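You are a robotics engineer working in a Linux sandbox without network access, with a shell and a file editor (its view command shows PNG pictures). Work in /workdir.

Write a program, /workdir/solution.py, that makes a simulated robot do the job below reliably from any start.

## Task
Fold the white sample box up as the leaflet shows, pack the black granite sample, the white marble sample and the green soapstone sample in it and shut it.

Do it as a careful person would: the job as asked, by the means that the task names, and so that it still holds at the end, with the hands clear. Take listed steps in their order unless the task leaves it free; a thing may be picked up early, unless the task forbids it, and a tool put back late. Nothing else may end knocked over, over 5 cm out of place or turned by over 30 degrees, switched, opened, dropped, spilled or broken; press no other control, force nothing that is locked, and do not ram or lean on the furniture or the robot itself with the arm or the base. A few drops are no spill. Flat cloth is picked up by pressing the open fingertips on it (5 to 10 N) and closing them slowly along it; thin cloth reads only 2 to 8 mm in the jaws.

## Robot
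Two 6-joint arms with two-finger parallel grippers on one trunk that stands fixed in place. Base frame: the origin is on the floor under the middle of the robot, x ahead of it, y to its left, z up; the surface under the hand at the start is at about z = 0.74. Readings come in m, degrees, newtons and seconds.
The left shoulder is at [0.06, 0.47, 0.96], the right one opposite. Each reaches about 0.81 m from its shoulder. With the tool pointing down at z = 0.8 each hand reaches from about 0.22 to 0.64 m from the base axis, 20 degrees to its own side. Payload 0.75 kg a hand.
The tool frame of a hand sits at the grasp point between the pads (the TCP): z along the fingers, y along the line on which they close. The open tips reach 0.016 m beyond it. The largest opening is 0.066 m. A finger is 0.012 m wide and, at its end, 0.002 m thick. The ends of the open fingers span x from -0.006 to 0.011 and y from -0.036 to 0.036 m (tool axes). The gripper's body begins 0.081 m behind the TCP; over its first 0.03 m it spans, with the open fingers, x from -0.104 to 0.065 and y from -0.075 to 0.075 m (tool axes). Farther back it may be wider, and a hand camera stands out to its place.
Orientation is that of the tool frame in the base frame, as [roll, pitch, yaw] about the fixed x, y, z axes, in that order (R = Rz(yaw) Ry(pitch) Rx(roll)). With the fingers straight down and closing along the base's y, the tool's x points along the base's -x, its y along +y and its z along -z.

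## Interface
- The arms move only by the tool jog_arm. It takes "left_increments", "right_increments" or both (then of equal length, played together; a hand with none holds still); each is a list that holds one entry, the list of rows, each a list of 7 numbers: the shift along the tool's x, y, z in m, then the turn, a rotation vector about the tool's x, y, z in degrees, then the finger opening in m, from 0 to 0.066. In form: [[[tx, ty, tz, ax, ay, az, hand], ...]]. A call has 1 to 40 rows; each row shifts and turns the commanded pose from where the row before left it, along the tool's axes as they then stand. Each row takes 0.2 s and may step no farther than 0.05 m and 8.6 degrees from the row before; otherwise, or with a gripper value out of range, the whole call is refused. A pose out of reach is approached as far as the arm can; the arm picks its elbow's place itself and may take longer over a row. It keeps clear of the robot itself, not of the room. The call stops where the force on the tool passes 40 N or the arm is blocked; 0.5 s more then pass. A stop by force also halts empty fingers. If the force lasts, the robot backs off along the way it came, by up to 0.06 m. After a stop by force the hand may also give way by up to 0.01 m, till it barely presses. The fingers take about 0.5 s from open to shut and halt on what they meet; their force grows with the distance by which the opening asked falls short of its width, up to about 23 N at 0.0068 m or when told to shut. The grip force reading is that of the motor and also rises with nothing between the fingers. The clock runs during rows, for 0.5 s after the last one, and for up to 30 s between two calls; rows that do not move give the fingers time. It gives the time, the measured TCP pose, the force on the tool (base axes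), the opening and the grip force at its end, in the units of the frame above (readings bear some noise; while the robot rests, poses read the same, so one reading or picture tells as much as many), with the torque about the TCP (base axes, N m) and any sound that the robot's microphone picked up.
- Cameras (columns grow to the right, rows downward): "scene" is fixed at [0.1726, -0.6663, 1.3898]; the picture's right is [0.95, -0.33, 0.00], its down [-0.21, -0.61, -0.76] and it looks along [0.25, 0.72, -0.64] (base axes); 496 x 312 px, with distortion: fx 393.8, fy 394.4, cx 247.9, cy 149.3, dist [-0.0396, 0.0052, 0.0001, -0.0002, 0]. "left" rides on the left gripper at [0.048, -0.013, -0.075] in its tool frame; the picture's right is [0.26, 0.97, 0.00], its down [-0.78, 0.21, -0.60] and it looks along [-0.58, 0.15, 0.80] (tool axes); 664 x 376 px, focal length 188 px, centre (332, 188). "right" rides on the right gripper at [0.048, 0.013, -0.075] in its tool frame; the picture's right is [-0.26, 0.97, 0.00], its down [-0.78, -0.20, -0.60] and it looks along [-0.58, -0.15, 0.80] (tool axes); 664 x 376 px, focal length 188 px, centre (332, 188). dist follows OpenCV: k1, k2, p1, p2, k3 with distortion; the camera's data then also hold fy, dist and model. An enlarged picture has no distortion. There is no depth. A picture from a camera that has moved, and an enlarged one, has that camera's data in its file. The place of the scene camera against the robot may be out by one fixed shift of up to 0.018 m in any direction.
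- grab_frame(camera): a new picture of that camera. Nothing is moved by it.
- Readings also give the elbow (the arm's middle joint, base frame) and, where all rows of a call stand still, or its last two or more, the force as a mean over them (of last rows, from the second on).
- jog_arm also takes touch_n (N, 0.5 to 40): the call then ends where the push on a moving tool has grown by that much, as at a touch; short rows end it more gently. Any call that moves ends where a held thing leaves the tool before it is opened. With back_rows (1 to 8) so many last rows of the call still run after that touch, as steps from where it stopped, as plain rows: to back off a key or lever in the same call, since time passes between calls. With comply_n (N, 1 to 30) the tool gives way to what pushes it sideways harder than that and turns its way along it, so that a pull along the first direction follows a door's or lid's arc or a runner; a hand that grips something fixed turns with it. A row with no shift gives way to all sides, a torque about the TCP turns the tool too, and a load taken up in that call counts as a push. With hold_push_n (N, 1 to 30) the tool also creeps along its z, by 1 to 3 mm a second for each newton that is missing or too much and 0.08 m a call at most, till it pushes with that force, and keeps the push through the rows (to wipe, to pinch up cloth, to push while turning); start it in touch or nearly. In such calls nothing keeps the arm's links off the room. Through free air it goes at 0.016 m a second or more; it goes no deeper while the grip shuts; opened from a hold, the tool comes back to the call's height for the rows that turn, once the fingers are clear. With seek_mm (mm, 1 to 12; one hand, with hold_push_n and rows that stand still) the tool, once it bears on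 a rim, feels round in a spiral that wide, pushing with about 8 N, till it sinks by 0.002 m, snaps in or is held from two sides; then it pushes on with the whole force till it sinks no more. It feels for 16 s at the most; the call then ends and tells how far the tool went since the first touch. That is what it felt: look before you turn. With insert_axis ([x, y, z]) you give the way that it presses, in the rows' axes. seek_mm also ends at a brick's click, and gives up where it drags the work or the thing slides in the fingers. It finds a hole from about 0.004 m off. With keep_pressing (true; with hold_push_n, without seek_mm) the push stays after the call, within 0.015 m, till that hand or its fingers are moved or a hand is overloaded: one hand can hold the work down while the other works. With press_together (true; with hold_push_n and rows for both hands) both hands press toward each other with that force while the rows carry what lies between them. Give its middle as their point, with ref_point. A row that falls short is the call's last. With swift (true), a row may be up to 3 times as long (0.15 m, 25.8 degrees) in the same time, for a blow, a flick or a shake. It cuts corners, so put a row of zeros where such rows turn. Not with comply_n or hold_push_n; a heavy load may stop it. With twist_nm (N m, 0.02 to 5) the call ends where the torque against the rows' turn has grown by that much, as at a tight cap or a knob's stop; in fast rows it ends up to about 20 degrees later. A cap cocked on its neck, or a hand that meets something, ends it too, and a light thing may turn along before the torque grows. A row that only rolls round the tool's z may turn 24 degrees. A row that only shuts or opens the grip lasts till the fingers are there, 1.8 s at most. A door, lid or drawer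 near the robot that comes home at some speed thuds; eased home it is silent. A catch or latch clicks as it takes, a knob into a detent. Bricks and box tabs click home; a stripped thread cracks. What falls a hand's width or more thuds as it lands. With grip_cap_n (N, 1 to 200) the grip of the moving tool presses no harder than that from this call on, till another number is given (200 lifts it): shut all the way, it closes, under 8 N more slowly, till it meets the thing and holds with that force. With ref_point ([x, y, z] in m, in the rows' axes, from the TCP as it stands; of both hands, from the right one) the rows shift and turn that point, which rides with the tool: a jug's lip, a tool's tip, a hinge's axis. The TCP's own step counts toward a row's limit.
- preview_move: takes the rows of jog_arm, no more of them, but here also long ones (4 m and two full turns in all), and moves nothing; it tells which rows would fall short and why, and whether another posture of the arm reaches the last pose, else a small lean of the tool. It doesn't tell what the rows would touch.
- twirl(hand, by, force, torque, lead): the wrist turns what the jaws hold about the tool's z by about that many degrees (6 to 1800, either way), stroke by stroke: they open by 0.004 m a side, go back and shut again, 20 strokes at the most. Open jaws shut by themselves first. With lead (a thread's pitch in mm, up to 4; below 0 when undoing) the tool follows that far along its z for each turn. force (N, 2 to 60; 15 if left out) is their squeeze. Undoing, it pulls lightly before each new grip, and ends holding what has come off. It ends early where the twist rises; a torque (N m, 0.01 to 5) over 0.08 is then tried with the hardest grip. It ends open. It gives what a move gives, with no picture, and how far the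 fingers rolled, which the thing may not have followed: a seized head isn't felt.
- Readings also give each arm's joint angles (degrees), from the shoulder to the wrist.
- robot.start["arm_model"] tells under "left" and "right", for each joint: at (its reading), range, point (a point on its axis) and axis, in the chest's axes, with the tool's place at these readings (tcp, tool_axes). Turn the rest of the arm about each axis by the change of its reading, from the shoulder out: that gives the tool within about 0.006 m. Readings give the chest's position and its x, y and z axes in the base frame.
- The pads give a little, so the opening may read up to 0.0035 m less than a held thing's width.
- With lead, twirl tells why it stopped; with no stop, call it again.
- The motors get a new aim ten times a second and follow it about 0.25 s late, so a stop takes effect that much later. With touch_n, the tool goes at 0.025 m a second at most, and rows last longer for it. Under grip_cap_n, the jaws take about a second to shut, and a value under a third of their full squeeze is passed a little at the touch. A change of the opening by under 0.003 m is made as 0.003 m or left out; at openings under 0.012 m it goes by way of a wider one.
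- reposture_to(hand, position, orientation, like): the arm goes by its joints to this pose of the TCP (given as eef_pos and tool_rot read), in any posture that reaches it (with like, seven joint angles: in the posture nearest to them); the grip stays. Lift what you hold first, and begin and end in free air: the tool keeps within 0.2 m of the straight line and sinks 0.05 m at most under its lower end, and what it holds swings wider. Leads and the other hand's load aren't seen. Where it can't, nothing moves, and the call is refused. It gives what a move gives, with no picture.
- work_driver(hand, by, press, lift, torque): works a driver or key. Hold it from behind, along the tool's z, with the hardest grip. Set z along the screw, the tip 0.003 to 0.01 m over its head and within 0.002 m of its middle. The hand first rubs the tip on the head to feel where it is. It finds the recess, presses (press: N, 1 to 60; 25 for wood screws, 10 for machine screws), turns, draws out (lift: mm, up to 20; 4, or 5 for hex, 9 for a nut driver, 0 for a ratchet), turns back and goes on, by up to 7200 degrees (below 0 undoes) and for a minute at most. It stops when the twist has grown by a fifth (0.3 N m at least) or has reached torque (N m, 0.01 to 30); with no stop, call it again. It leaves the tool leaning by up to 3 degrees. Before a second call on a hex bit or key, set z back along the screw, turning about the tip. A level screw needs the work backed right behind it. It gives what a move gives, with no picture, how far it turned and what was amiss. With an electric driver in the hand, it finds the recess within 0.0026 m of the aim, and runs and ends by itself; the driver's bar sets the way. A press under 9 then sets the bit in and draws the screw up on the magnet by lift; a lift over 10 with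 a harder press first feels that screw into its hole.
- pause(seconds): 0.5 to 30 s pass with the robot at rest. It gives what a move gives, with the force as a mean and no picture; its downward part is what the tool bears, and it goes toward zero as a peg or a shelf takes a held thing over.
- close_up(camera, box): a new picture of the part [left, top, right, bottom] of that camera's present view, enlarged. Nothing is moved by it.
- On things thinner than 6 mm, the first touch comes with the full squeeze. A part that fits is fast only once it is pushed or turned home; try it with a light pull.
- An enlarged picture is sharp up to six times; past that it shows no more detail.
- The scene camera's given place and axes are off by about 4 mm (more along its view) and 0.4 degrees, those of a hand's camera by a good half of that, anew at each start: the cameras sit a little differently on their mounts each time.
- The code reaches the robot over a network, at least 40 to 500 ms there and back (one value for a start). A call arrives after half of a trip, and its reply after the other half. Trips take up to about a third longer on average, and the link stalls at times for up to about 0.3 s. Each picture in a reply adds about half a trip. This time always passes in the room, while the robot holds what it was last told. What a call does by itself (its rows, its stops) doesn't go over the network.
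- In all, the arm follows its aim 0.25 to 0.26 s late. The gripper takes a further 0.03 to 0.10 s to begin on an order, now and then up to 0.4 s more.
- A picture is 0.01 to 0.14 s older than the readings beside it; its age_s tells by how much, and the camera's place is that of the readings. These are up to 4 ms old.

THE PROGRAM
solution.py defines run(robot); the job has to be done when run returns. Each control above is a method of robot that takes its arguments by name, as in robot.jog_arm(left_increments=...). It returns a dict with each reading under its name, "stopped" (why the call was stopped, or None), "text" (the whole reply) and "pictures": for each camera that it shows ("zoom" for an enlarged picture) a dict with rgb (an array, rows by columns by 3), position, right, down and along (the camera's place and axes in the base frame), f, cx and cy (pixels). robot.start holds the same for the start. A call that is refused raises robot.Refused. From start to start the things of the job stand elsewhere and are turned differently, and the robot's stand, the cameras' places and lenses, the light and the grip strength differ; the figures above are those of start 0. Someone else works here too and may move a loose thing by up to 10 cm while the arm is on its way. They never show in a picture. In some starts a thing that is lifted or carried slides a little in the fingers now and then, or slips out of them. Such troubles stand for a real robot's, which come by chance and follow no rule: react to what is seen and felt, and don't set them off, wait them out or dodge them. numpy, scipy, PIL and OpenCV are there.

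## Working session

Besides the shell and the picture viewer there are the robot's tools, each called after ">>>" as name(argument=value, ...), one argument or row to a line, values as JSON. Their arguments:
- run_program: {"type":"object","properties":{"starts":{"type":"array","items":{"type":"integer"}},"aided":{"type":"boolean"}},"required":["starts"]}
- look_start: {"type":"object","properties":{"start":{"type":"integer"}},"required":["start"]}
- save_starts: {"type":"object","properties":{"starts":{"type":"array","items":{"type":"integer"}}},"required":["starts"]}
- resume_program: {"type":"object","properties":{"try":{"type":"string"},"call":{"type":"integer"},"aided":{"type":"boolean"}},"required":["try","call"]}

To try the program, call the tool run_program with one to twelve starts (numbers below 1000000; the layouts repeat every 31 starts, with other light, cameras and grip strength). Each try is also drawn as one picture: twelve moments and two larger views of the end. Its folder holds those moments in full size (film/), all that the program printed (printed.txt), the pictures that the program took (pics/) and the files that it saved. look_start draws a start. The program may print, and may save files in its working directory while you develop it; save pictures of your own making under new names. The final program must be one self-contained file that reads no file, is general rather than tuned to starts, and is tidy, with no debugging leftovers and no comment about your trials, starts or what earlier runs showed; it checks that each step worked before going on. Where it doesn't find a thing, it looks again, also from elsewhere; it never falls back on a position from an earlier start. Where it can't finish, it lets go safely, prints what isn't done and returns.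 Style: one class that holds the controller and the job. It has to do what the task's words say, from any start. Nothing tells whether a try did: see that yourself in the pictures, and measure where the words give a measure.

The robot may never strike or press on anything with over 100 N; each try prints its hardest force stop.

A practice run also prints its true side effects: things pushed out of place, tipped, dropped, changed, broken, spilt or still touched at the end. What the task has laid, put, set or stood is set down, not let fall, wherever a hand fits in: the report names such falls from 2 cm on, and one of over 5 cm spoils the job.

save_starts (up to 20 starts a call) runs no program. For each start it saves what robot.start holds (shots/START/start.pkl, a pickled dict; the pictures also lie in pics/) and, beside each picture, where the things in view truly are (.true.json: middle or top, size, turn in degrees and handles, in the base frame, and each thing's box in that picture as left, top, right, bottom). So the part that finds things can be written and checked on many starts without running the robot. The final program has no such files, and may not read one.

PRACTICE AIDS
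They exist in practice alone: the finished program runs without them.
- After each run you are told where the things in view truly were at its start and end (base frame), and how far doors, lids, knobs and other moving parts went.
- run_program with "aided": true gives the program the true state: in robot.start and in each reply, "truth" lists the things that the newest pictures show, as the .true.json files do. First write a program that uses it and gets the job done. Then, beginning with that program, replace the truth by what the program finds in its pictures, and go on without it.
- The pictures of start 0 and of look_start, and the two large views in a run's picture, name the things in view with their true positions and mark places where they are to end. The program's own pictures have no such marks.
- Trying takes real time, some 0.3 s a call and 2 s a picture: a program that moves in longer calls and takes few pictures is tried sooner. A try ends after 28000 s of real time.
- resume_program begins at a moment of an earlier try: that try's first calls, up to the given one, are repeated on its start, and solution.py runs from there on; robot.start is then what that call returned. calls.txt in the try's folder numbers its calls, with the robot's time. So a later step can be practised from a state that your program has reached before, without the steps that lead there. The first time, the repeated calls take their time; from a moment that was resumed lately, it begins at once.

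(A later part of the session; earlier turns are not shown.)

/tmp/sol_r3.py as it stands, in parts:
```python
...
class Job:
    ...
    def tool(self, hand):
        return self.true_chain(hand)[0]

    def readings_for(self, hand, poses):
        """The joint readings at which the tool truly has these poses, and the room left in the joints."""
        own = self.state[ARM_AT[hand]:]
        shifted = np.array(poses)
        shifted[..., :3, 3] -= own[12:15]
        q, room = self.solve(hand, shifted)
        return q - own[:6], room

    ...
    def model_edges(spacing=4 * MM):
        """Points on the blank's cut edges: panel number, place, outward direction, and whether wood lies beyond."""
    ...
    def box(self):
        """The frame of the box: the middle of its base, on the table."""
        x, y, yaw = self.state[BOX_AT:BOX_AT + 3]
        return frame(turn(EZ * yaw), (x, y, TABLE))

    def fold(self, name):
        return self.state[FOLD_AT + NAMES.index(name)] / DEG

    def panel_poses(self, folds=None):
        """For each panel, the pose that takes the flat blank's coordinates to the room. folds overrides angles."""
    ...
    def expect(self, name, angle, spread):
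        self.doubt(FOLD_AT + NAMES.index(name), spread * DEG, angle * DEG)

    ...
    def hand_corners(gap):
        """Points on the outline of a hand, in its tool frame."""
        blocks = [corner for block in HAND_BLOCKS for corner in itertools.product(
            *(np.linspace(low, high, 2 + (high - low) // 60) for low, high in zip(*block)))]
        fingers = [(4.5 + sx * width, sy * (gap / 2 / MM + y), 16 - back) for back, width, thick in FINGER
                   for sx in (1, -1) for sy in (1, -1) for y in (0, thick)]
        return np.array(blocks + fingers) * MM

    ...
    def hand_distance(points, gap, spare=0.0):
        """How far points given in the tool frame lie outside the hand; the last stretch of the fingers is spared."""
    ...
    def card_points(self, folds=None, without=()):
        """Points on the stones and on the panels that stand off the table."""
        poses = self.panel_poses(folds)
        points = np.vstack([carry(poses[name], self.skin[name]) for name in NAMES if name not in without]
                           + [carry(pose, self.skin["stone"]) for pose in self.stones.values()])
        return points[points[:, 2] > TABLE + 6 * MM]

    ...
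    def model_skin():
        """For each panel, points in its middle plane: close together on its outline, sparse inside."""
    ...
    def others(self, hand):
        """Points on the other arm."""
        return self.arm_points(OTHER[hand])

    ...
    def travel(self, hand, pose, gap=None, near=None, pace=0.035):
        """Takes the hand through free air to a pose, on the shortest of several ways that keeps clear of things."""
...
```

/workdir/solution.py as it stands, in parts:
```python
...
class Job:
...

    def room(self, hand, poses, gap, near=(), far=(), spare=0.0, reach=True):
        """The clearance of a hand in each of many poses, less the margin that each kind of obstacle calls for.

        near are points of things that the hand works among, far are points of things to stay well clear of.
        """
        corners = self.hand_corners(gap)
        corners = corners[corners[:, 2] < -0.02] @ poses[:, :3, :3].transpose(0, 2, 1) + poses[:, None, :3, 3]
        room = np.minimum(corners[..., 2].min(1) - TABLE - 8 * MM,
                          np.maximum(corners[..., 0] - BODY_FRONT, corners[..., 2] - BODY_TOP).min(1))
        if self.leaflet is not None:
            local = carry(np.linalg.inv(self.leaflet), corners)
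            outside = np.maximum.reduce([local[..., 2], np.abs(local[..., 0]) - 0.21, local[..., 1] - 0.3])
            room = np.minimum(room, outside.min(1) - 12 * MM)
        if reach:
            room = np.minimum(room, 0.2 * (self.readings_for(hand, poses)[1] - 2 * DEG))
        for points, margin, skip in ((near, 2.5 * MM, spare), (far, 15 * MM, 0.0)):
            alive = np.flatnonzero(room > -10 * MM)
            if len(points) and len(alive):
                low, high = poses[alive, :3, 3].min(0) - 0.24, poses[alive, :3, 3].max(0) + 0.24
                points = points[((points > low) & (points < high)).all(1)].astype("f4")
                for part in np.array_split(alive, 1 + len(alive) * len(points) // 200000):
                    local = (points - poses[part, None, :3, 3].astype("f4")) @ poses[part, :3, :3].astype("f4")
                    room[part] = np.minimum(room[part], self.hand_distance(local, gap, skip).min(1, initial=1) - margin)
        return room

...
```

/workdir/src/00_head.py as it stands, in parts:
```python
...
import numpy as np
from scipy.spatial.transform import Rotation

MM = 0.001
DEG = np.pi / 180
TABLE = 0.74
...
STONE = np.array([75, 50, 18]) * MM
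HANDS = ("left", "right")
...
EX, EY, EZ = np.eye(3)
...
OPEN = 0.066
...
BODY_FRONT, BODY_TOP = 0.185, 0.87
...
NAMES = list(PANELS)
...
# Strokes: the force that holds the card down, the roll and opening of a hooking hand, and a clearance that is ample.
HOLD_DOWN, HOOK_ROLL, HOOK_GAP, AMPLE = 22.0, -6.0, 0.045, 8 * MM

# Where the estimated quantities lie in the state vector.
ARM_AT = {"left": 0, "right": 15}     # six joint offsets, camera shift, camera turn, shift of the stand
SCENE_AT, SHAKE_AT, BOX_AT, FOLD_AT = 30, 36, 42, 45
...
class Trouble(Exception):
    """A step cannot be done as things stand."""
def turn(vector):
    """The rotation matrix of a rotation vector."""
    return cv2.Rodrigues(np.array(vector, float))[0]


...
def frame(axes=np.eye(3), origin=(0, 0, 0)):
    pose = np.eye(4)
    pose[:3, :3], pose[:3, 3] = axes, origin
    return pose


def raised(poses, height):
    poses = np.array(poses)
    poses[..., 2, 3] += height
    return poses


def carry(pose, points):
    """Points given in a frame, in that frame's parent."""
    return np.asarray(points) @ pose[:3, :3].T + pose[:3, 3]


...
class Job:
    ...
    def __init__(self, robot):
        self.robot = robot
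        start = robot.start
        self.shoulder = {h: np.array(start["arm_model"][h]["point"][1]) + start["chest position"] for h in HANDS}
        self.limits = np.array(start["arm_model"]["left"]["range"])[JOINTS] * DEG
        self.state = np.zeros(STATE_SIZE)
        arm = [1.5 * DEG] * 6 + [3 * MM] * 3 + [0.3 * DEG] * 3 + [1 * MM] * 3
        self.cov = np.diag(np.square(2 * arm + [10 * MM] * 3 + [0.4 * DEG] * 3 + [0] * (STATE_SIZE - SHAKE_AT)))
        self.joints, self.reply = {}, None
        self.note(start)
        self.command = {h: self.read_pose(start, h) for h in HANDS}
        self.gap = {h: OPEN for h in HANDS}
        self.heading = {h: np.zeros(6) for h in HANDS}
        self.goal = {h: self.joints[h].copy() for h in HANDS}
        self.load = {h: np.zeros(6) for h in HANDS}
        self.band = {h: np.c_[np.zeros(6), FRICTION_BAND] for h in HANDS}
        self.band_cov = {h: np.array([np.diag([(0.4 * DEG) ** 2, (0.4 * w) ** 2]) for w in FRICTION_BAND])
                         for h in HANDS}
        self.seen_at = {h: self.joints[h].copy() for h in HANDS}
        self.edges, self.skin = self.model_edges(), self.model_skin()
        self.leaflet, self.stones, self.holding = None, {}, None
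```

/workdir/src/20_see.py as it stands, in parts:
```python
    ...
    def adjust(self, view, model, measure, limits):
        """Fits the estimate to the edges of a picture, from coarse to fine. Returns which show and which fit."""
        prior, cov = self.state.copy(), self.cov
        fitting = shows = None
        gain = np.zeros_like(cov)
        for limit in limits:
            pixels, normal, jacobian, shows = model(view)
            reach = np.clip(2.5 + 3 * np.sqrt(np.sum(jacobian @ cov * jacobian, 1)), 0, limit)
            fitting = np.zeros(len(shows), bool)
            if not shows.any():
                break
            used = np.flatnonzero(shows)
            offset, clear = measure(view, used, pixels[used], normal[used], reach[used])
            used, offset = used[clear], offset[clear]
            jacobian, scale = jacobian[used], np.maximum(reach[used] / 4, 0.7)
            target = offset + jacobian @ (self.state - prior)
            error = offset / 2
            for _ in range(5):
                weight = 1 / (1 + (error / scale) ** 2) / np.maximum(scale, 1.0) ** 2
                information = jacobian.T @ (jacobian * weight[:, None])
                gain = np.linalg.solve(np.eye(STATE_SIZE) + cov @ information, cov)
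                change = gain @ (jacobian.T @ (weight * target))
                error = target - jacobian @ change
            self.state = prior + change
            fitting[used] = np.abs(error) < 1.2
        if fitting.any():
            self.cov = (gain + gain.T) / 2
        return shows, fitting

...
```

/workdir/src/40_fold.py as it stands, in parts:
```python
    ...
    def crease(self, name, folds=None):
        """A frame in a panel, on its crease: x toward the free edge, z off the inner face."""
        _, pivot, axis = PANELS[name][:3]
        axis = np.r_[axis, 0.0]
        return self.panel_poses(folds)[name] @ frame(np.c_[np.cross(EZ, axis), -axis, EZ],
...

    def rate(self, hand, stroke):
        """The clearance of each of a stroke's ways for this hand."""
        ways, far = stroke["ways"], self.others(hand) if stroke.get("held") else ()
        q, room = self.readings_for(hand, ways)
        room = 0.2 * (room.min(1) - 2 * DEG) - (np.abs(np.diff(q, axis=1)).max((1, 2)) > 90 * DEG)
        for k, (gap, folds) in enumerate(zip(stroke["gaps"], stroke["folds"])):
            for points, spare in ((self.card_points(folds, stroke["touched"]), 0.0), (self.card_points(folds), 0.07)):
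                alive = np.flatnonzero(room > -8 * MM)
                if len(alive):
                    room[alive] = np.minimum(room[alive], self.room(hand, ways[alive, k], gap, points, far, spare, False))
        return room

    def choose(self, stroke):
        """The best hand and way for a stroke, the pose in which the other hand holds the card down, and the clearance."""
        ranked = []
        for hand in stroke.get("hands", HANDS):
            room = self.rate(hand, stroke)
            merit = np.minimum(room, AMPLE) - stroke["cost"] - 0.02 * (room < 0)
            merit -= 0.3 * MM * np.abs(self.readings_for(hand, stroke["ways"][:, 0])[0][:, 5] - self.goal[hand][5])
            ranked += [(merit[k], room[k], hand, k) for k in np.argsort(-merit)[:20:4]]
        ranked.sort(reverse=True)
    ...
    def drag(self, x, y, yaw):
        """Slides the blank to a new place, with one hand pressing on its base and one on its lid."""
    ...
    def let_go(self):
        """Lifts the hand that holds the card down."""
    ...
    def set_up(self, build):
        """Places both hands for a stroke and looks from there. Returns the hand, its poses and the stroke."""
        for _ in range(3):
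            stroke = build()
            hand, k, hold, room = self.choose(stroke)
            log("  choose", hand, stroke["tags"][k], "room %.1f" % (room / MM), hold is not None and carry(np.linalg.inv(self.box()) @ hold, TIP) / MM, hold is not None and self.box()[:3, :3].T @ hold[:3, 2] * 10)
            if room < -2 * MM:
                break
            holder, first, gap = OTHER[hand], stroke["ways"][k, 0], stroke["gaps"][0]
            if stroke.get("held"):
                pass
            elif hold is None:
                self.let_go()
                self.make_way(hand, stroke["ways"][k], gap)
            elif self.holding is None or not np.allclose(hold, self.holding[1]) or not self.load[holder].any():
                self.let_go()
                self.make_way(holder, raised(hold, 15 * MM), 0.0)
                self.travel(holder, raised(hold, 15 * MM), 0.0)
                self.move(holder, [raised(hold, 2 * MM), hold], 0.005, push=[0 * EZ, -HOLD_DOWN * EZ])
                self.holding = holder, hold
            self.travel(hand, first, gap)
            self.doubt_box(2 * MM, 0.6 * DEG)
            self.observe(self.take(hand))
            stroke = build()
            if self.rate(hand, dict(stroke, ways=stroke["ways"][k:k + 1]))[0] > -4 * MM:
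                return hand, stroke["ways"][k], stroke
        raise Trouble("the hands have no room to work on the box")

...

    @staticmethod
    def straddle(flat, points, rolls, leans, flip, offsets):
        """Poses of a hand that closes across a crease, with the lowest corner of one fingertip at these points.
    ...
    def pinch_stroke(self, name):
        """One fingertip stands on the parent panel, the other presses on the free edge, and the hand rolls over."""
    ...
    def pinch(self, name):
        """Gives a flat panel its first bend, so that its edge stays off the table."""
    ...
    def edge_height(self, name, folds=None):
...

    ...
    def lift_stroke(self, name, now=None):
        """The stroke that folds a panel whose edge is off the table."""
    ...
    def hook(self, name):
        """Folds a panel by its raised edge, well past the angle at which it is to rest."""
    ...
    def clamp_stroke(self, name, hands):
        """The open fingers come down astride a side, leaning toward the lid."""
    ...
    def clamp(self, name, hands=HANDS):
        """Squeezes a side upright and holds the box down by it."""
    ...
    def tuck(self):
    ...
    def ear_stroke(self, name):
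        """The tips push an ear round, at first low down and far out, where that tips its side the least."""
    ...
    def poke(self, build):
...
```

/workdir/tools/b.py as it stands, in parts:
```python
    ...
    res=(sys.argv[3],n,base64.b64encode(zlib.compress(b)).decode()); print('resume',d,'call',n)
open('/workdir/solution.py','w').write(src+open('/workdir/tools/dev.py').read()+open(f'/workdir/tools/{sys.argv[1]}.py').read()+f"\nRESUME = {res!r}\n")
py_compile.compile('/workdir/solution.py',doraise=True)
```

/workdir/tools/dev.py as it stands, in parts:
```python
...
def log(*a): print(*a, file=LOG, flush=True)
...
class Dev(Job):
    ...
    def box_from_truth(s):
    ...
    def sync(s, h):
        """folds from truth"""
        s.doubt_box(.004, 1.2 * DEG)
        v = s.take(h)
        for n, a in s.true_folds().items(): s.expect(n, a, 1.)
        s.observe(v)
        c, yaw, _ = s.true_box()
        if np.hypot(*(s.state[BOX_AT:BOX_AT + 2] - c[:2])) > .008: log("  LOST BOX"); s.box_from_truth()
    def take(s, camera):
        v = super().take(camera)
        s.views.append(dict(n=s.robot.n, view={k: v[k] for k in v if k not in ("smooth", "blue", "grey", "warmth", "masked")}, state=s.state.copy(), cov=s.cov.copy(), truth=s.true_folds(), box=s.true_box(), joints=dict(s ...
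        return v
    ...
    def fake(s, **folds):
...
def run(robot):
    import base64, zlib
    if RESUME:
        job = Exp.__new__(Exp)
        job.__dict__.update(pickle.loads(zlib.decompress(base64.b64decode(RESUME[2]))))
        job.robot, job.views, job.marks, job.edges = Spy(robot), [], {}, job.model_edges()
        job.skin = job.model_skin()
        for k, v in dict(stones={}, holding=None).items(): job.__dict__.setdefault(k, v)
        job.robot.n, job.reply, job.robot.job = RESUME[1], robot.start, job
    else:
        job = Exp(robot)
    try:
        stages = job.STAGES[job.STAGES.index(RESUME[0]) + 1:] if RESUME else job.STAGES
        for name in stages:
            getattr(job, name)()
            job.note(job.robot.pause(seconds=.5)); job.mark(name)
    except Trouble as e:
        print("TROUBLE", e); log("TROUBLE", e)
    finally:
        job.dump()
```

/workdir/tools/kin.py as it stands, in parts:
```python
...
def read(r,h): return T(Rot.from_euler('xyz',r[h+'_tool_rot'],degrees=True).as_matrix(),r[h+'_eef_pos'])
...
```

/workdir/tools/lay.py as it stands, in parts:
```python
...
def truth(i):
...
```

View /tmp/m.png

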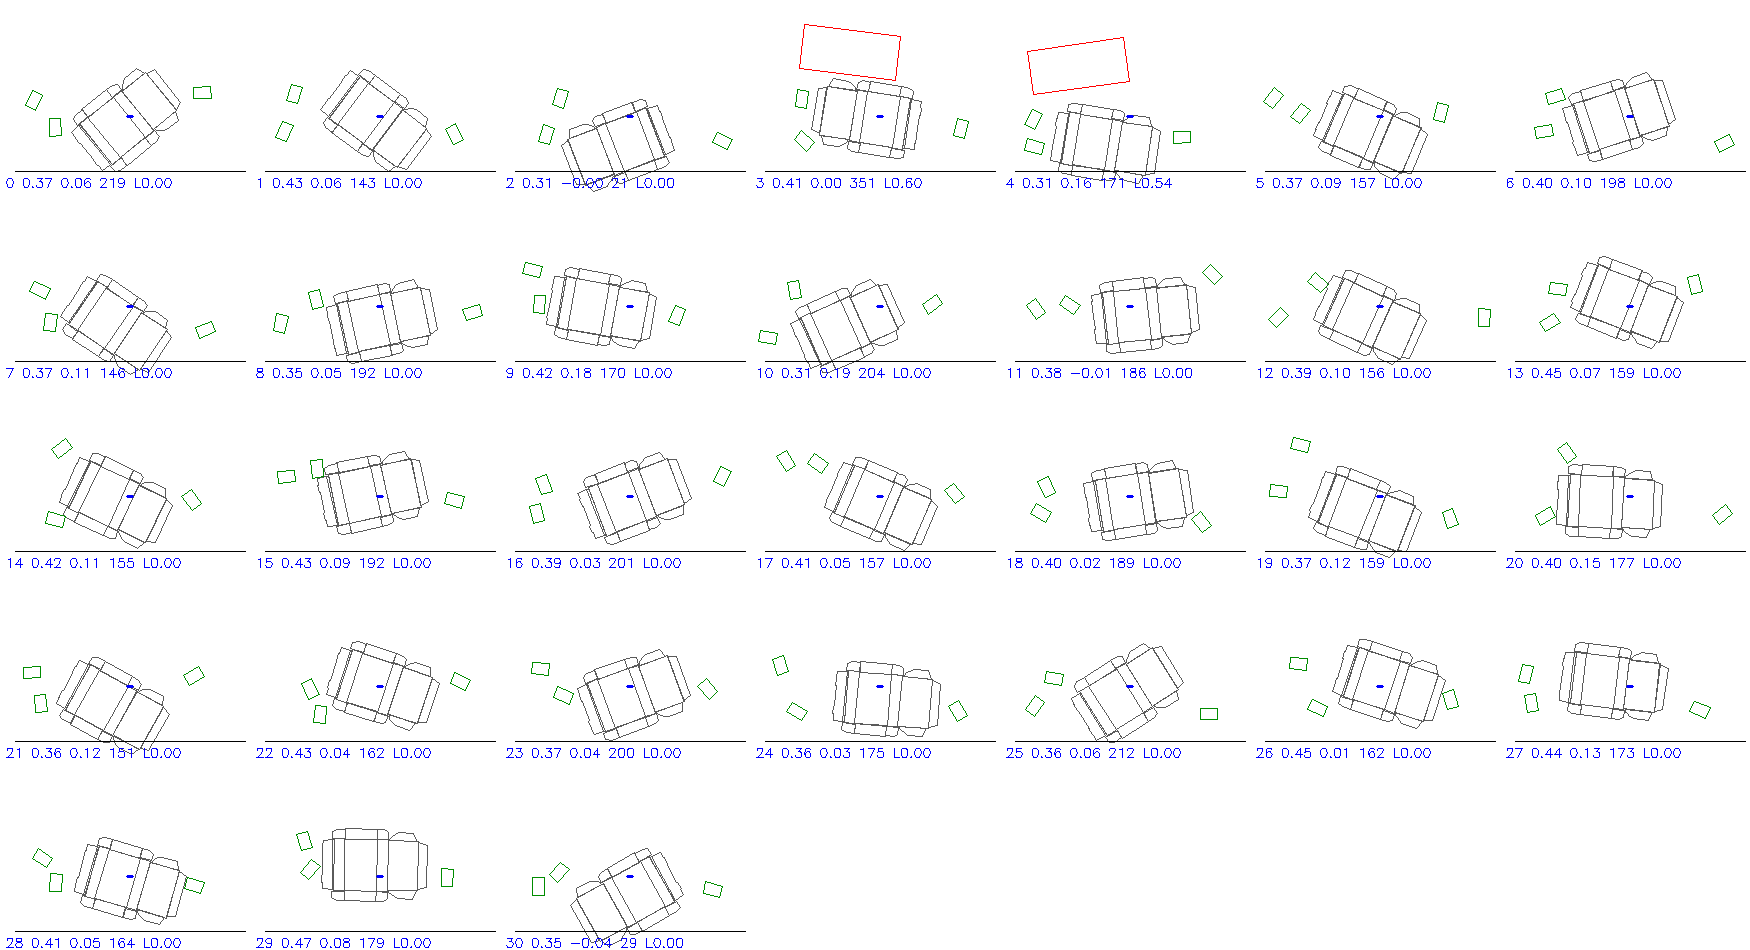

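```bash
cd /workdir && python3 - <<'E'
p='src/30_plan.py'; s=open(p).read()
a=s.index("    def room(self"); b=s.index("    @staticmethod\n    def attitudes")
s=s[:a]+'''    def leaflet_distance(self, points):
        if self.leaflet is None:
            return np.ones(points.shape[:-1])
        local = carry(np.linalg.inv(self.leaflet), points)
        return np.maximum.reduce([local[..., 2], np.abs(local[..., 0]) - 0.21, local[..., 1] - 0.3])

    def open_room(self, poses):
        """How far a hand in these poses keeps from the table, the robot's body and the leaflet, less the margins."""
        corners = self.hull @ np.swapaxes(poses[..., :3, :3], -1, -2) + poses[..., None, :3, 3]
        body = np.maximum(corners[..., 0] - BODY_FRONT, corners[..., 2] - BODY_TOP)
        return np.minimum.reduce([corners[..., 2] - TABLE - 8 * MM, body, self.leaflet_distance(corners) - 12 * MM]).min(-1)

    def narrow(self, room, poses, gap, points, margin, spare=0.0):
        """Lowers the room of each pose to the hand's distance from some points, less a margin."""
        alive = np.flatnonzero(room > -10 * MM)
        if len(points) and len(alive):
            low, high = poses[alive, :3, 3].min(0) - 0.24, poses[alive, :3, 3].max(0) + 0.24
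            points = points[((points > low) & (points < high)).all(1)].astype("f4")
            for part in np.array_split(alive, 1 + len(alive) * len(points) // 200000):
                local = (points - poses[part, None, :3, 3].astype("f4")) @ poses[part, :3, :3].astype("f4")
                room[part] = np.minimum(room[part], self.hand_distance(local, gap, spare).min(1, initial=1) - margin)

    def room(self, hand, poses, gap, near=(), far=(), spare=0.0, reach=True):
        """The clearance of a hand in each of many poses, less the margin that each kind of obstacle calls for.

        near are points of things that the hand works among, far are points of things to stay well clear of.
        """
        room = self.open_room(poses)
        if reach:
            room = np.minimum(room, 0.2 * (self.readings_for(hand, poses)[1] - 2 * DEG))
        self.narrow(room, poses, gap, near, 2.5 * MM, spare)
        self.narrow(room, poses, gap, far, 15 * MM)
        return room

'''+s[b:]
open(p,'w').write(s)

p='src/00_head.py'; s=open(p).read()
s=s.replace("""        self.edges, self.skin = self.model_edges(), self.model_skin()
""","""        self.edges, self.skin = self.model_edges(), self.model_skin()
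        corners = self.hand_corners(OPEN)
        corners = corners[corners[:, 2] < -0.02]
        self.hull = corners[ConvexHull(corners).vertices]
""").replace("from scipy.spatial.transform import Rotation","from scipy.ndimage import uniform_filter\nfrom scipy.spatial import ConvexHull\nfrom scipy.spatial.transform import Rotation")
open(p,'w').write(s)

p='src/40_fold.py'; s=open(p).read()
a=s.index("    def rate(self"); b=s.index("    def choose(self")
s=s[:a]+'''    def reach(self, hand, ways):
        """The room that the arm's joints and the fixed things leave for each of many ways."""
        q, room = self.readings_for(hand, ways)
        room = 0.2 * (room.min(-1) - 2 * DEG) - (np.abs(np.diff(q, axis=-2)).max((-2, -1)) > 90 * DEG)
        alive = room > -8 * MM
        room[alive] = np.minimum(room[alive], self.open_room(ways[alive]).min(-1))
        return room

    def among_card(self, room, stroke, far=()):
        """Lowers the room of each of a stroke's ways to what the card, the stones and some far points leave."""
        for poses, gap, folds in zip(np.swapaxes(stroke["ways"], 0, 1), stroke["gaps"], stroke["folds"]):
            self.narrow(room, poses, gap, self.card_points(folds, stroke["touched"]), 2.5 * MM)
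            self.narrow(room, poses, gap, self.card_points(folds), 2.5 * MM, 0.07)
            self.narrow(room, poses, gap, far, 15 * MM)
        return room

    def rate(self, hand, stroke):
        """The clearance of each of a stroke's ways for this hand."""
        return self.among_card(self.reach(hand, stroke["ways"]), stroke, self.others(hand) if stroke.get("held") else ())

    def prospects(self, stroke, shifts):
        """How well a stroke could be made after each of many shifts of the blank: from 0 (not at all) to 1."""
        stones, self.stones = self.stones, {}
        clear = self.among_card(np.full(len(stroke["ways"]), AMPLE), stroke)
        self.stones = stones
        keep = np.flatnonzero(clear > 0)
        keep = keep[np.argsort(stroke["cost"][keep] - clear[keep])[:400]]
        ways = stroke["ways"][keep][:, np.linspace(0, len(stroke["gaps"]) - 1, 5).astype(int)].astype("f4")
        cost, worth = stroke["cost"][keep] - stroke["cost"].min(), np.zeros(len(shifts))
        for part in np.array_split(np.arange(len(shifts)), 1 + len(shifts) // 40):
            for hand in stroke.get("hands", HANDS):
                room = np.minimum(self.reach(hand, shifts[part, None, None].astype("f4") @ ways), clear[keep])
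                value = (room > 0) * np.clip(0.6 + (room - 0.5 * cost) / (2.5 * AMPLE), 0.3, 1)
                worth[part] = np.maximum(worth[part], value.max(1, initial=0))
        return worth

    def station(self, strokes, must=False):
        """Slides the blank to where the first of these strokes, and as many of the others as may be, are easy."""
        here = self.state[BOX_AT:BOX_AT + 3]
        facing = np.pi * np.round(here[2] / np.pi)
        grid = np.stack(np.meshgrid(np.arange(0.32, 0.49, 0.02), np.arange(-0.05, 0.21, 0.05),
                                    facing + np.arange(-35, 36, 7) * DEG, indexing="ij"), -1)
        places = np.vstack([grid.reshape(-1, 3), here])
        shifts = np.array([frame(turn(EZ * yaw), (x, y, TABLE)) for x, y, yaw in places]) @ np.linalg.inv(self.box())
        poses = self.panel_poses()
        card = np.vstack([carry(poses[name], self.skin[name][::2]) for name in NAMES])
        card = card @ shifts[:, :3, :3].transpose(0, 2, 1) + shifts[:, None, :3, 3]
        merit = -0.15 - np.linalg.norm((places - here) * (1, 1, 0.25), axis=1)
        merit[-1] = -9 * must
        merit -= 9 * (self.leaflet_distance(card).min(1) < 15 * MM) + 9 * (places[:, 0] < min(self.first_x, 0.38) - 0.01)
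        for stone in self.stones.values():
            apart = (np.abs(carry(np.linalg.inv(stone), card)[..., :2]) - STONE[:2] / 2).max(2).min(1)
            merit -= 0.5 * np.clip(1 - apart / 0.03, 0, 2)
        for k, stroke in enumerate(strokes):
            worth = self.prospects(stroke, shifts)
            spread = uniform_filter(worth[:-1].reshape(grid.shape[:-1]), (3, 1, 3), mode="nearest").ravel()
            merit += np.r_[(worth[:-1] + 2 * spread) / 3, worth[-1]] - 5 * (worth == 0) * (k == 0)
            log("   worth here %.2f, best %.2f" % (worth[-1], worth.max()))
        best = merit.argmax()
        log("  station", here / (MM, MM, DEG), places[best] / (MM, MM, DEG), "%.2f %.2f" % (merit[-1], merit[best]))
        if merit[best] < -4:
            raise Trouble("there is no place on the table where the hands can work on the box")
        if best < len(places) - 1:
            self.slide_to(places[best])

    def slide_to(self, place):
        for _ in range(3):
            short = place - self.state[BOX_AT:BOX_AT + 3]
            if np.hypot(*short[:2]) < 10 * MM and abs(short[2]) < 3.5 * DEG:
                break
            self.drag(*(place + np.clip(short / 2, -DRAG_LEAD, DRAG_LEAD)))
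            self.find_again()

'''+s[b:]
s=s.replace("""            if room < -2 * MM:
                break
""","""            if room < -2 * MM and stroke.get("held"):
                break
            if room < -2 * MM:
                self.station([stroke], must=True)
                continue
""").replace("""        for _ in range(3):
            stroke = build()""","""        for _ in range(5):
            stroke = build()""")
open(p,'w').write(s)
p='src/00_head.py'; s=open(p).read()
s=s.replace("""AMPLE = 22.0, -6.0, 0.045, 8 * MM
""","""AMPLE = 22.0, -6.0, 0.045, 8 * MM
DRAG_LEAD = np.array([4 * MM, 4 * MM, 2 * DEG])
""")
open(p,'w').write(s)

p='tools/dev.py'; s=open(p).read()
s=s.replace("""        job.skin = job.model_skin()
        for k, v in dict(stones={}, holding=None).items(): job.__dict__.setdefault(k, v)""","""        job.skin = job.model_skin()
        c = job.hand_corners(OPEN); c = c[c[:, 2] < -.02]; job.hull = c[ConvexHull(c).vertices]
        for k, v in dict(stones={}, holding=None, first_x=.4).items(): job.__dict__.setdefault(k, v)""")
s=s.replace("""    def take(s, camera):""","""    def find_again(s):
        s.fake(); s.sync("left"); s.things()
    def things(s):
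        for n, t in s.robot.truth.items():
            if n.endswith(" sample") and "goal" not in n: s.stones[n] = frame(turn(EZ * (t["yaw"] + 90) * DEG), t["centre"])
        t = s.robot.truth.get("leaflet")
        if t:
            R = turn(EZ * t["yaw"] * DEG)
            s.leaflet = frame(R @ turn(EX * 63 * DEG), np.array(t["centre"]) + R @ (0, -.0965, -.133))
    def take(s, camera):""")
s=s.replace("""        s.box_from_truth()
        for h in ("right", "left"):""","""        s.box_from_truth(); s.first_x = s.state[BOX_AT]; s.things()
        for h in ("right", "left"):""")
open(p,'w').write(s)
E
cat > tools/x8.py <<'E'


class Exp(Dev):
    STAGES = ["cal", "sides", "ears", "wall", "tucked", "again"]
    STEP = 2
    def stand(s, name, least):
        for attempt in range(4):
            log("==", name, s.edge_height(name) / MM)
            if s.fold("front" if name == "inner" else name) > least: break
            if s.edge_height(name) < .0065:
                h = s.pinch(name); s.fake(**{name: 13})
            else:
                h = s.hook(name); s.fake(**(dict(front=47, top=25, inner=25) if name == "inner" else {name: least + 10}))
                if "side" in name: s.fake(**{"front ear" + name[-1]: -40, "back ear" + name[-1]: -40})
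            s.sync(h)
    def sides(s):
        order = sorted(("sideL", "sideR"), key=lambda n: -s.crease(n)[0, 3])
        for k, n in enumerate(order):
            s.station([s.lift_stroke(m, {m: 12}) for m in order[k:]] + [s.pinch_stroke(n)])
            s.stand(n, 78)
    def ears(s):
        order = ["front earR", "front earL", "back earL", "back earR"]
        s.station([s.ear_stroke(n) for n in order])
        for n in order:
            h = s.poke(lambda: s.ear_stroke(n)); s.fake(**{n: 78}); s.sync(h)
    def wall(s):
        s.stand("inner", 40)
    def tucked(s):
        s.STEP = 1
        lid = "left" if s.box()[1, 1] > 0 else "right"
        near, far = sorted(("sideL", "sideR"), key=lambda n: s.crease(n)[0, 3])
        s.station([s.clamp_stroke(near, [lid]), s.clamp_stroke(far, HANDS)])
        s.sync(s.clamp(far)); s.let_go(); s.sync(lid)
        s.clamp(near, [lid]); s.expect(near, 90, 2)
        h = s.tuck(); s.travel(h, raised(s.tool(h), .02)); s.fake(front=66, top=48, inner=17); s.sync(h)
    def again(s):
        s.STEP = 1
        h = s.tuck(); s.fake(front=90, top=90, inner=90); s.sync(h); s.let_go(); s.sync(h)
E
python3 tools/b.py x8 && time python3 tools/fake.py 26; grep -E "choose|TROUB|==|station|worth" /tmp/log.txt | cut -c1-150
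```

```text
MARK cal 11
MARK sides 68
MARK ears 129
MARK wall 153
MARK tucked 192
MARK again 210
   worth here 0.64, best 1.00
   worth here 1.00, best 1.00
   worth here 0.93, best 1.00
  station [445.  15. 162.] [440.  50. 145.] 2.18 2.60
== sideL 0.0
  choose right (-25, 16, -1, 0) room 11.9 False False
== sideL 10.183737453730467
  choose right (0, 27, 1, 0) room 9.3 [ 25. -40.   3.] [-2.4  3.2 -9.1]
== sideL 46.520177053507524
   worth here 1.00, best 1.00
   worth here 1.00, best 1.00
  station [437.5  54.  143. ] [437.5  54.  143. ] 1.96 1.96
== sideR 0.0
  choose left (0, 0, -1, 0) room 20.4 False False
== sideR 10.183737453730467
  choose left (0, 0, -1, 0) room 7.4 [-25.  40.   3.] [ 2.4 -3.2 -9.1]
== sideR 46.520177053507524
   worth here 0.97, best 0.97
   worth here 0.00, best 1.00
   worth here 0.94, best 0.94
   worth here 0.94, best 1.00
  station [437.5  54.  143. ] [440.  50. 166.] 2.84 3.21
  choose left [ 3.   4.7 -8.3  3.3] room 11.7 [-35.  30.   3.] [ 0.8 -4.  -9.1]
  choose left [-4.7  3.  -8.3  3.5] room 3.2 [-0. 30.  3.] [ 1.5 -7.3 -6.7]
  choose right [-3.  -4.7 -8.3  3.5] room 9.0 [ 35. -30.   3.] [-2.4  1.6 -9.6]
  choose right [ 2.8 -3.5 -8.9  3.6] room 8.9 [ -0. -30.   3.] [ 1.1  4.4 -8.9]
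== inner 0.0
  choose left (0, 0, -1, 0) room 15.8 False False
== inner 9.733835345042685
  choose left (0, 0, -1, 0) room 10.1 [-0. 20.  3.] [ 1.2 -5.7 -8.1]
== inner 83.9347496861479
   worth here 1.00, best 1.00
   worth here 0.54, best 1.00
  station [441.3  48.  168. ] [420.  50. 152.] 1.54 1.78
  choose right (0, 27, 1, 0) room 17.6 False False
  choose right (0, -27, 1, 0) room 13.4 False False
  choose left (0, 0, 1) room 12.0 False False
  choose left (0, 0, 1) room 12.0 False False
real	0m46.043s
user	0m49.088s
sys	0m3.986s
```

>>> run_program(
  starts=[26,0,3,15],
  aided=true,
)

```text
start 26: the program ran to its end; ended at 439 s after 200 calls; force stops 0; side effects: none; picture: runs/036_start26/film.png
truly, at the start (base frame, m): white sample box middle [0.445, 0.015, 0.741], turned 162.0 degrees; black granite sample middle [0.326, 0.271, 0.749], turned -24.0 degrees; white sample box inside top [0.444, 0.013, 0.743], turned 162.0 degrees; white marble sample middle [0.517, 0.353, 0.749], turned 175.0 degrees; green soapstone sample middle [0.361, -0.307, 0.749], turned -71.0 degrees; white sample box right front ear middle [0.348, 0.149, 0.741], turned to -0.0 degrees (shut 90.0, open 0.0); white sample box right back ear middle [0.288, -0.032, 0.741], turned to 0.0 degrees (shut 90.0, open 0.0); white sample box back wall middle [0.415, -0.075, 0.741], turned to -0.0 degrees (shut 90.0, open 0.0); white sample box right lid wing middle [0.268, -0.122, 0.741], turned to 0.0 degrees (shut 90.0, open 0.0); white sample box lid middle [0.387, -0.159, 0.741], turned to -0.0 degrees (shut 90.0, open 0.0); white sample box inner wall middle [0.491, 0.153, 0.741], turned to 0.0 degrees (shut 90.0, open 0.0); white sample box wall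 top middle [0.483, 0.129, 0.741], turned to -0.0 degrees (shut 90.0, open 0.0); white sample box front wall middle [0.475, 0.104, 0.741], turned to -0.0 degrees (shut 90.0, open 0.0); white sample box right side middle [0.317, 0.057, 0.741], turned to 0.0 degrees (shut 90.0, open 0.0); white sample box lid flap middle [0.36, -0.239, 0.741], turned to 0.0 degrees (shut 90.0, open 0.0); white sample box left lid wing middle [0.503, -0.201, 0.741], turned to 0.0 degrees (shut 90.0, open 0.0)
truly, at the end (base frame, m): white sample box middle [0.477, 0.051, 0.742], turned 152.0 degrees; black granite sample middle [0.326, 0.271, 0.749], turned -24.0 degrees; white sample box inside top [0.476, 0.049, 0.743], turned 152.0 degrees; white marble sample middle [0.517, 0.353, 0.749], turned 175.0 degrees; green soapstone sample middle [0.361, -0.307, 0.749], turned -71.0 degrees; white sample box lid middle [0.39, -0.111, 0.742], turned to -0.0 degrees (shut 90.0, open 0.0); white sample box front wall middle [0.521, 0.134, 0.742], turned to 0.0 degrees (shut 90.0, open 0.0); white sample box lid flap middle [0.35, -0.185, 0.742], turned to 0.1 degrees (shut 90.0, open 0.0); white sample box back wall middle [0.432, -0.032, 0.742], turned to 0.0 degrees (shut 90.0, open 0.0); white sample box wall top middle [0.534, 0.157, 0.742], turned to -0.0 degrees (shut 90.0, open 0.0); white sample box left side middle [0.579, -0.004, 0.764], turned to 80.0 degrees (shut 90.0, open 0.0); white sample box inner wall middle [0.546, 0.179, 0.742], turned to -0.0 degrees (shut 90.0, open 0.0); white sample box right side middle [0.359, 0.114, 0.746], turned to 11.7 degrees (shut 90.0, open 0.0); white sample box left front ear middle [0.63, 0.078, 0.762], turned to -14.3 degrees (shut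 90.0, open 0.0); white sample box right back ear middle [0.315, 0.031, 0.746], turned to 0.1 degrees (shut 90.0, open 0.0); white sample box right front ear middle [0.405, 0.199, 0.746], turned to 0.0 degrees (shut 90.0, open 0.0)
truly, parts that move: white sample box right front ear turns from 90 (shut) to 0 (open) degrees: -0 at the start, -0 to -0 on the way, 0 at the end; white sample box right back ear turns from 90 (shut) to 0 (open) degrees: 0 at the start, 0 to 0.1 on the way, 0.1 at the end; white sample box back wall turns from 90 (shut) to 0 (open) degrees: -0 at the start, -0 to -0 on the way, 0 at the end; white sample box right lid wing turns from 90 (shut) to 0 (open) degrees: 0 at the start, 0 to 0.1 on the way, 0.1 at the end; white sample box lid turns from 90 (shut) to 0 (open) degrees: -0 at the start, -0.1 to -0 on the way, -0 at the end; white sample box inner wall turns from 90 (shut) to 0 (open) degrees: 0 at the start, 0 to 0 on the way, -0 at the end; white sample box wall top turns from 90 (shut) to 0 (open) degrees: -0 at the start, -0 to -0 on the way, -0 at the end; white sample box front wall turns from 90 (shut) to 0 (open) degrees: -0 at the start, -0 to 0.1 on the way, 0 at the end
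MARK cal 11
MARK sides 126
TROUBLE the hands have no room to work on the box

start 0: the program ran to its end; ended at 489 s after 223 calls; force stops 1, the hardest at 43 N; side effects: none; picture: runs/036_start0/film.png
truly, at the start (base frame, m): white sample box middle [0.371, 0.058, 0.741], turned -141.0 degrees; black granite sample middle [0.372, 0.325, 0.749], turned -87.0 degrees; white sample box inside top [0.372, 0.057, 0.743], turned -141.0 degrees; white marble sample middle [0.488, 0.417, 0.749], turned -115.0 degrees; green soapstone sample middle [0.522, -0.314, 0.749], turned -177.0 degrees; white sample box right back ear middle [0.326, -0.099, 0.741], turned to 0.0 degrees (shut 90.0, open 0.0); white sample box back wall middle [0.431, -0.015, 0.741], turned to -0.0 degrees (shut 90.0, open 0.0); white sample box right side middle [0.267, -0.026, 0.741], turned to 0.0 degrees (shut 90.0, open 0.0); white sample box right lid wing middle [0.392, -0.164, 0.741], turned to 0.0 degrees (shut 90.0, open 0.0); white sample box lid middle [0.487, -0.084, 0.741], turned to -0.0 degrees (shut 90.0, open 0.0); white sample box right front ear middle [0.206, 0.049, 0.741], turned to -0.0 degrees (shut 90.0, open 0.0); white sample box front wall middle [0.312, 0.132, 0.741], turned to -0.0 degrees (shut 90.0, open 0.0); white sample box left front ear middle [0.414, 0.218, 0.741], turned to -0.0 degrees (shut 90.0, open 0.0); white sample box wall top middle [0.295, 0.152, 0.741], turned to -0.0 degrees (shut 90.0, open 0.0); white sample box left back ear middle [0.534, 0.07, 0.741], turned to 0.0 degrees (shut 90.0, open 0.0); white sample box left side middle [0.475, 0.143, 0.741], turned to 0.0 degrees (shut 90.0, open 0.0)
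truly, at the end (base frame, m): white sample box middle [0.423, 0.039, 0.742], turned -179.0 degrees; black granite sample middle [0.372, 0.325, 0.749], turned -87.0 degrees; white sample box inside top [0.423, 0.037, 0.743], turned -179.0 degrees; white marble sample middle [0.488, 0.417, 0.749], turned -115.0 degrees; green soapstone sample middle [0.522, -0.314, 0.749], turned -177.0 degrees; white sample box inner wall middle [0.422, 0.12, 0.797], turned to 32.9 degrees (shut 90.0, open 0.0); white sample box right side middle [0.309, 0.037, 0.764], turned to 85.8 degrees (shut 90.0, open 0.0); white sample box wall top middle [0.421, 0.137, 0.78], turned to 55.7 degrees (shut 90.0, open 0.0); white sample box front wall middle [0.422, 0.124, 0.759], turned to 51.1 degrees (shut 90.0, open 0.0); white sample box right back ear middle [0.335, -0.035, 0.766], turned to 80.7 degrees (shut 90.0, open 0.0); white sample box right front ear middle [0.337, 0.109, 0.766], turned to 83.8 degrees (shut 90.0, open 0.0); white sample box left front ear middle [0.508, 0.112, 0.767], turned to 82.2 degrees (shut 90.0, open 0.0); white sample box back wall middle [0.424, -0.056, 0.742], turned to -0.0 degrees (shut 90.0, open 0.0); white sample box left side middle [0.537, 0.04, 0.764], turned to 83.7 degrees (shut 90.0, open 0.0); white sample box left back ear middle [0.513, -0.035, 0.767], turned to 75.5 degrees (shut 90.0, open 0.0); white sample box right lid wing middle [0.301, -0.149, 0.742], turned to 0.1 degrees (shut 90.0, open 0.0)
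truly, parts that move: white sample box right back ear turns from 90 (shut) to 0 (open) degrees: 0 at the start, -78.7 to 156.9 on the way, 80.7 at the end; white sample box back wall turns from 90 (shut) to 0 (open) degrees: -0 at the start, -0 to 0.2 on the way, -0 at the end; white sample box right side turns from 90 (shut) to 0 (open) degrees: 0 at the start, 0 to 161.1 on the way, 85.8 at the end; white sample box right lid wing turns from 90 (shut) to 0 (open) degrees: 0 at the start, 0 to 0.1 on the way, 0.1 at the end; white sample box lid turns from 90 (shut) to 0 (open) degrees: -0 at the start, -0.1 to -0 on the way, -0 at the end; white sample box right front ear turns from 90 (shut) to 0 (open) degrees: -0 at the start, -78.8 to 160.7 on the way, 83.8 at the end; white sample box front wall turns from 90 (shut) to 0 (open) degrees: -0 at the start, -0.1 to 91.5 on the way, 51.1 at the end; white sample box left front ear turns from 90 (shut) to 0 (open) degrees: -0 at the start, -72.6 to 156.1 on the way, 82.2 at the end
MARK cal 11
MARK sides 72
MARK ears 147
MARK wall 175
MARK tucked 203
MARK again 223

start 3: the program ran to its end; ended at 326 s after 136 calls; force stops 21, the hardest at 47 N; side effects: none; picture: runs/036_start3/film.png
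truly, at the start (base frame, m): white sample box middle [0.405, 0.0, 0.741], turned -9.0 degrees; black granite sample middle [0.312, 0.329, 0.749], turned -43.0 degrees; white sample box inside top [0.405, 0.001, 0.743], turned -9.0 degrees; white marble sample middle [0.494, 0.339, 0.749], turned -98.0 degrees; green soapstone sample middle [0.366, -0.353, 0.749], turned -104.0 degrees; white sample box lid flap middle [0.448, 0.264, 0.741], turned to 0.0 degrees (shut 90.0, open 0.0); white sample box lid middle [0.434, 0.181, 0.741], turned to 0.0 degrees (shut 90.0, open 0.0); white sample box left lid wing middle [0.312, 0.203, 0.741], turned to 0.0 degrees (shut 90.0, open 0.0); white sample box left front ear middle [0.257, -0.074, 0.741], turned to -0.0 degrees (shut 90.0, open 0.0); white sample box left side middle [0.272, 0.021, 0.741], turned to 0.0 degrees (shut 90.0, open 0.0); white sample box front wall middle [0.39, -0.093, 0.741], turned to -0.0 degrees (shut 90.0, open 0.0); white sample box wall top middle [0.386, -0.119, 0.741], turned to -0.0 degrees (shut 90.0, open 0.0); white sample box inner wall middle [0.382, -0.144, 0.741], turned to 0.0 degrees (shut 90.0, open 0.0); white sample box back wall middle [0.42, 0.093, 0.741], turned to -0.0 degrees (shut 90.0, open 0.0); white sample box left back ear middle [0.288, 0.114, 0.741], turned to 0.0 degrees (shut 90.0, open 0.0); leaflet middle [0.698, 0.13, 0.873], turned -97.0 degrees
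truly, at the end (base frame, m): white sample box middle [0.331, -0.086, 0.745], turned 7.0 degrees; black granite sample middle [0.312, 0.329, 0.749], turned -43.0 degrees; white sample box inside top [0.331, -0.084, 0.747], turned 7.0 degrees; white marble sample middle [0.494, 0.339, 0.749], turned -98.0 degrees; green soapstone sample middle [0.363, -0.378, 0.749], turned -72.0 degrees; white sample box lid middle [0.31, 0.096, 0.747], turned to 0.8 degrees (shut 90.0, open 0.0); white sample box right lid wing middle [0.433, 0.113, 0.744], turned to 1.4 degrees (shut 90.0, open 0.0); white sample box lid flap middle [0.3, 0.18, 0.75], turned to 1.1 degrees (shut 90.0, open 0.0); white sample box back wall middle [0.32, 0.008, 0.745], turned to 0.6 degrees (shut 90.0, open 0.0); white sample box right back ear middle [0.437, 0.021, 0.763], turned to -5.6 degrees (shut 90.0, open 0.0); white sample box left lid wing middle [0.187, 0.085, 0.747], turned to -16.1 degrees (shut 90.0, open 0.0); white sample box right side middle [0.446, -0.072, 0.764], turned to 81.9 degrees (shut 90.0, open 0.0); white sample box inner wall middle [0.348, -0.23, 0.746], turned to -0.1 degrees (shut 90.0, open 0.0); white sample box wall top middle [0.345, -0.205, 0.746], turned to 0.1 degrees (shut 90.0, open 0.0); white sample box front wall middle [0.342, -0.179, 0.746], turned to 0.8 degrees (shut 90.0, open 0.0); white sample box left side middle [0.198, -0.101, 0.75], turned to 0.5 degrees (shut 90.0, open 0.0)
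truly, parts that move: white sample box lid flap turns from 90 (shut) to 0 (open) degrees: 0 at the start, -1.7 to 1.4 on the way, 1.1 at the end; white sample box lid turns from 90 (shut) to 0 (open) degrees: 0 at the start, -1.9 to 3.5 on the way, 0.8 at the end; white sample box left lid wing turns from 90 (shut) to 0 (open) degrees: 0 at the start, -94.8 to 0.6 on the way, -16.1 at the end; white sample box left front ear turns from 90 (shut) to 0 (open) degrees: -0 at the start, -1.1 to 1 on the way, 1 at the end; white sample box left side turns from 90 (shut) to 0 (open) degrees: 0 at the start, -5.9 to 4.1 on the way, 0.5 at the end; white sample box front wall turns from 90 (shut) to 0 (open) degrees: -0 at the start, -1.8 to 10.1 on the way, 0.8 at the end; white sample box wall top turns from 90 (shut) to 0 (open) degrees: -0 at the start, -1.5 to 5.9 on the way, 0.1 at the end; white sample box inner wall turns from 90 (shut) to 0 (open) degrees: 0 at the start, -1.5 to 4.8 on the way, -0.1 at the end
MARK cal 11
TROUBLE the right hand cannot reach along its way

start 15: the program ran to its end; ended at 610 s after 262 calls; force stops 2, the hardest at 40 N; side effects: none; picture: runs/036_start15/film.png
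truly, at the start (base frame, m): white sample box middle [0.426, 0.088, 0.741], turned -168.0 degrees; black granite sample middle [0.504, 0.406, 0.749], turned -175.0 degrees; white sample box inside top [0.426, 0.087, 0.743], turned -168.0 degrees; white marble sample middle [0.539, 0.273, 0.749], turned 96.0 degrees; green soapstone sample middle [0.402, -0.325, 0.749], turned -14.0 degrees; white sample box right back ear middle [0.314, -0.031, 0.741], turned to 0.0 degrees (shut 90.0, open 0.0); white sample box inner wall middle [0.396, 0.231, 0.741], turned to 0.0 degrees (shut 90.0, open 0.0); white sample box wall top middle [0.401, 0.206, 0.741], turned to -0.0 degrees (shut 90.0, open 0.0); white sample box right lid wing middle [0.343, -0.119, 0.741], turned to 0.0 degrees (shut 90.0, open 0.0); white sample box front wall middle [0.407, 0.181, 0.741], turned to -0.0 degrees (shut 90.0, open 0.0); white sample box right front ear middle [0.275, 0.155, 0.741], turned to -0.0 degrees (shut 90.0, open 0.0); white sample box right side middle [0.295, 0.061, 0.741], turned to 0.0 degrees (shut 90.0, open 0.0); white sample box back wall middle [0.445, -0.004, 0.741], turned to -0.0 degrees (shut 90.0, open 0.0); white sample box lid middle [0.464, -0.091, 0.741], turned to -0.0 degrees (shut 90.0, open 0.0); white sample box left front ear middle [0.537, 0.211, 0.741], turned to -0.0 degrees (shut 90.0, open 0.0); white sample box lid flap middle [0.481, -0.174, 0.741], turned to 0.0 degrees (shut 90.0, open 0.0)
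truly, at the end (base frame, m): white sample box middle [0.378, 0.039, 0.742], turned -179.0 degrees; black granite sample middle [0.504, 0.406, 0.749], turned -175.0 degrees; white sample box inside top [0.378, 0.038, 0.743], turned -179.0 degrees; white marble sample middle [0.539, 0.273, 0.749], turned 96.0 degrees; green soapstone sample middle [0.402, -0.325, 0.749], turned -14.0 degrees; white sample box inner wall middle [0.375, 0.123, 0.797], turned to 32.6 degrees (shut 90.0, open 0.0); white sample box right side middle [0.264, 0.036, 0.764], turned to 84.0 degrees (shut 90.0, open 0.0); white sample box wall top middle [0.375, 0.14, 0.779], turned to 54.7 degrees (shut 90.0, open 0.0); white sample box front wall middle [0.375, 0.126, 0.759], turned to 49.2 degrees (shut 90.0, open 0.0); white sample box right back ear middle [0.29, -0.037, 0.766], turned to 77.4 degrees (shut 90.0, open 0.0); white sample box left front ear middle [0.461, 0.114, 0.767], turned to 82.2 degrees (shut 90.0, open 0.0); white sample box right front ear middle [0.29, 0.109, 0.767], turned to 82.0 degrees (shut 90.0, open 0.0); white sample box left side middle [0.491, 0.042, 0.764], turned to 84.3 degrees (shut 90.0, open 0.0); white sample box back wall middle [0.38, -0.055, 0.742], turned to -0.0 degrees (shut 90.0, open 0.0); white sample box right lid wing middle [0.258, -0.15, 0.742], turned to 0.1 degrees (shut 90.0, open 0.0); white sample box lid middle [0.382, -0.144, 0.741], turned to 0.0 degrees (shut 90.0, open 0.0)
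truly, parts that move: white sample box right back ear turns from 90 (shut) to 0 (open) degrees: 0 at the start, -77.7 to 149.8 on the way, 77.4 at the end; white sample box inner wall turns from 90 (shut) to 0 (open) degrees: 0 at the start, -0.2 to 62.8 on the way, 32.6 at the end; white sample box wall top turns from 90 (shut) to 0 (open) degrees: -0 at the start, -0 to 98.1 on the way, 54.7 at the end; white sample box right lid wing turns from 90 (shut) to 0 (open) degrees: 0 at the start, 0 to 0.1 on the way, 0.1 at the end; white sample box front wall turns from 90 (shut) to 0 (open) degrees: -0 at the start, -0.1 to 91.8 on the way, 49.2 at the end; white sample box right front ear turns from 90 (shut) to 0 (open) degrees: -0 at the start, -77.7 to 97.9 on the way, 82 at the end; white sample box right side turns from 90 (shut) to 0 (open) degrees: 0 at the start, 0 to 161 on the way, 84 at the end; white sample box back wall turns from 90 (shut) to 0 (open) degrees: -0 at the start, -0 to 0.1 on the way, -0 at the end
MARK cal 11
MARK sides 95
MARK ears 185
MARK wall 213
MARK tucked 242
MARK again 262
```

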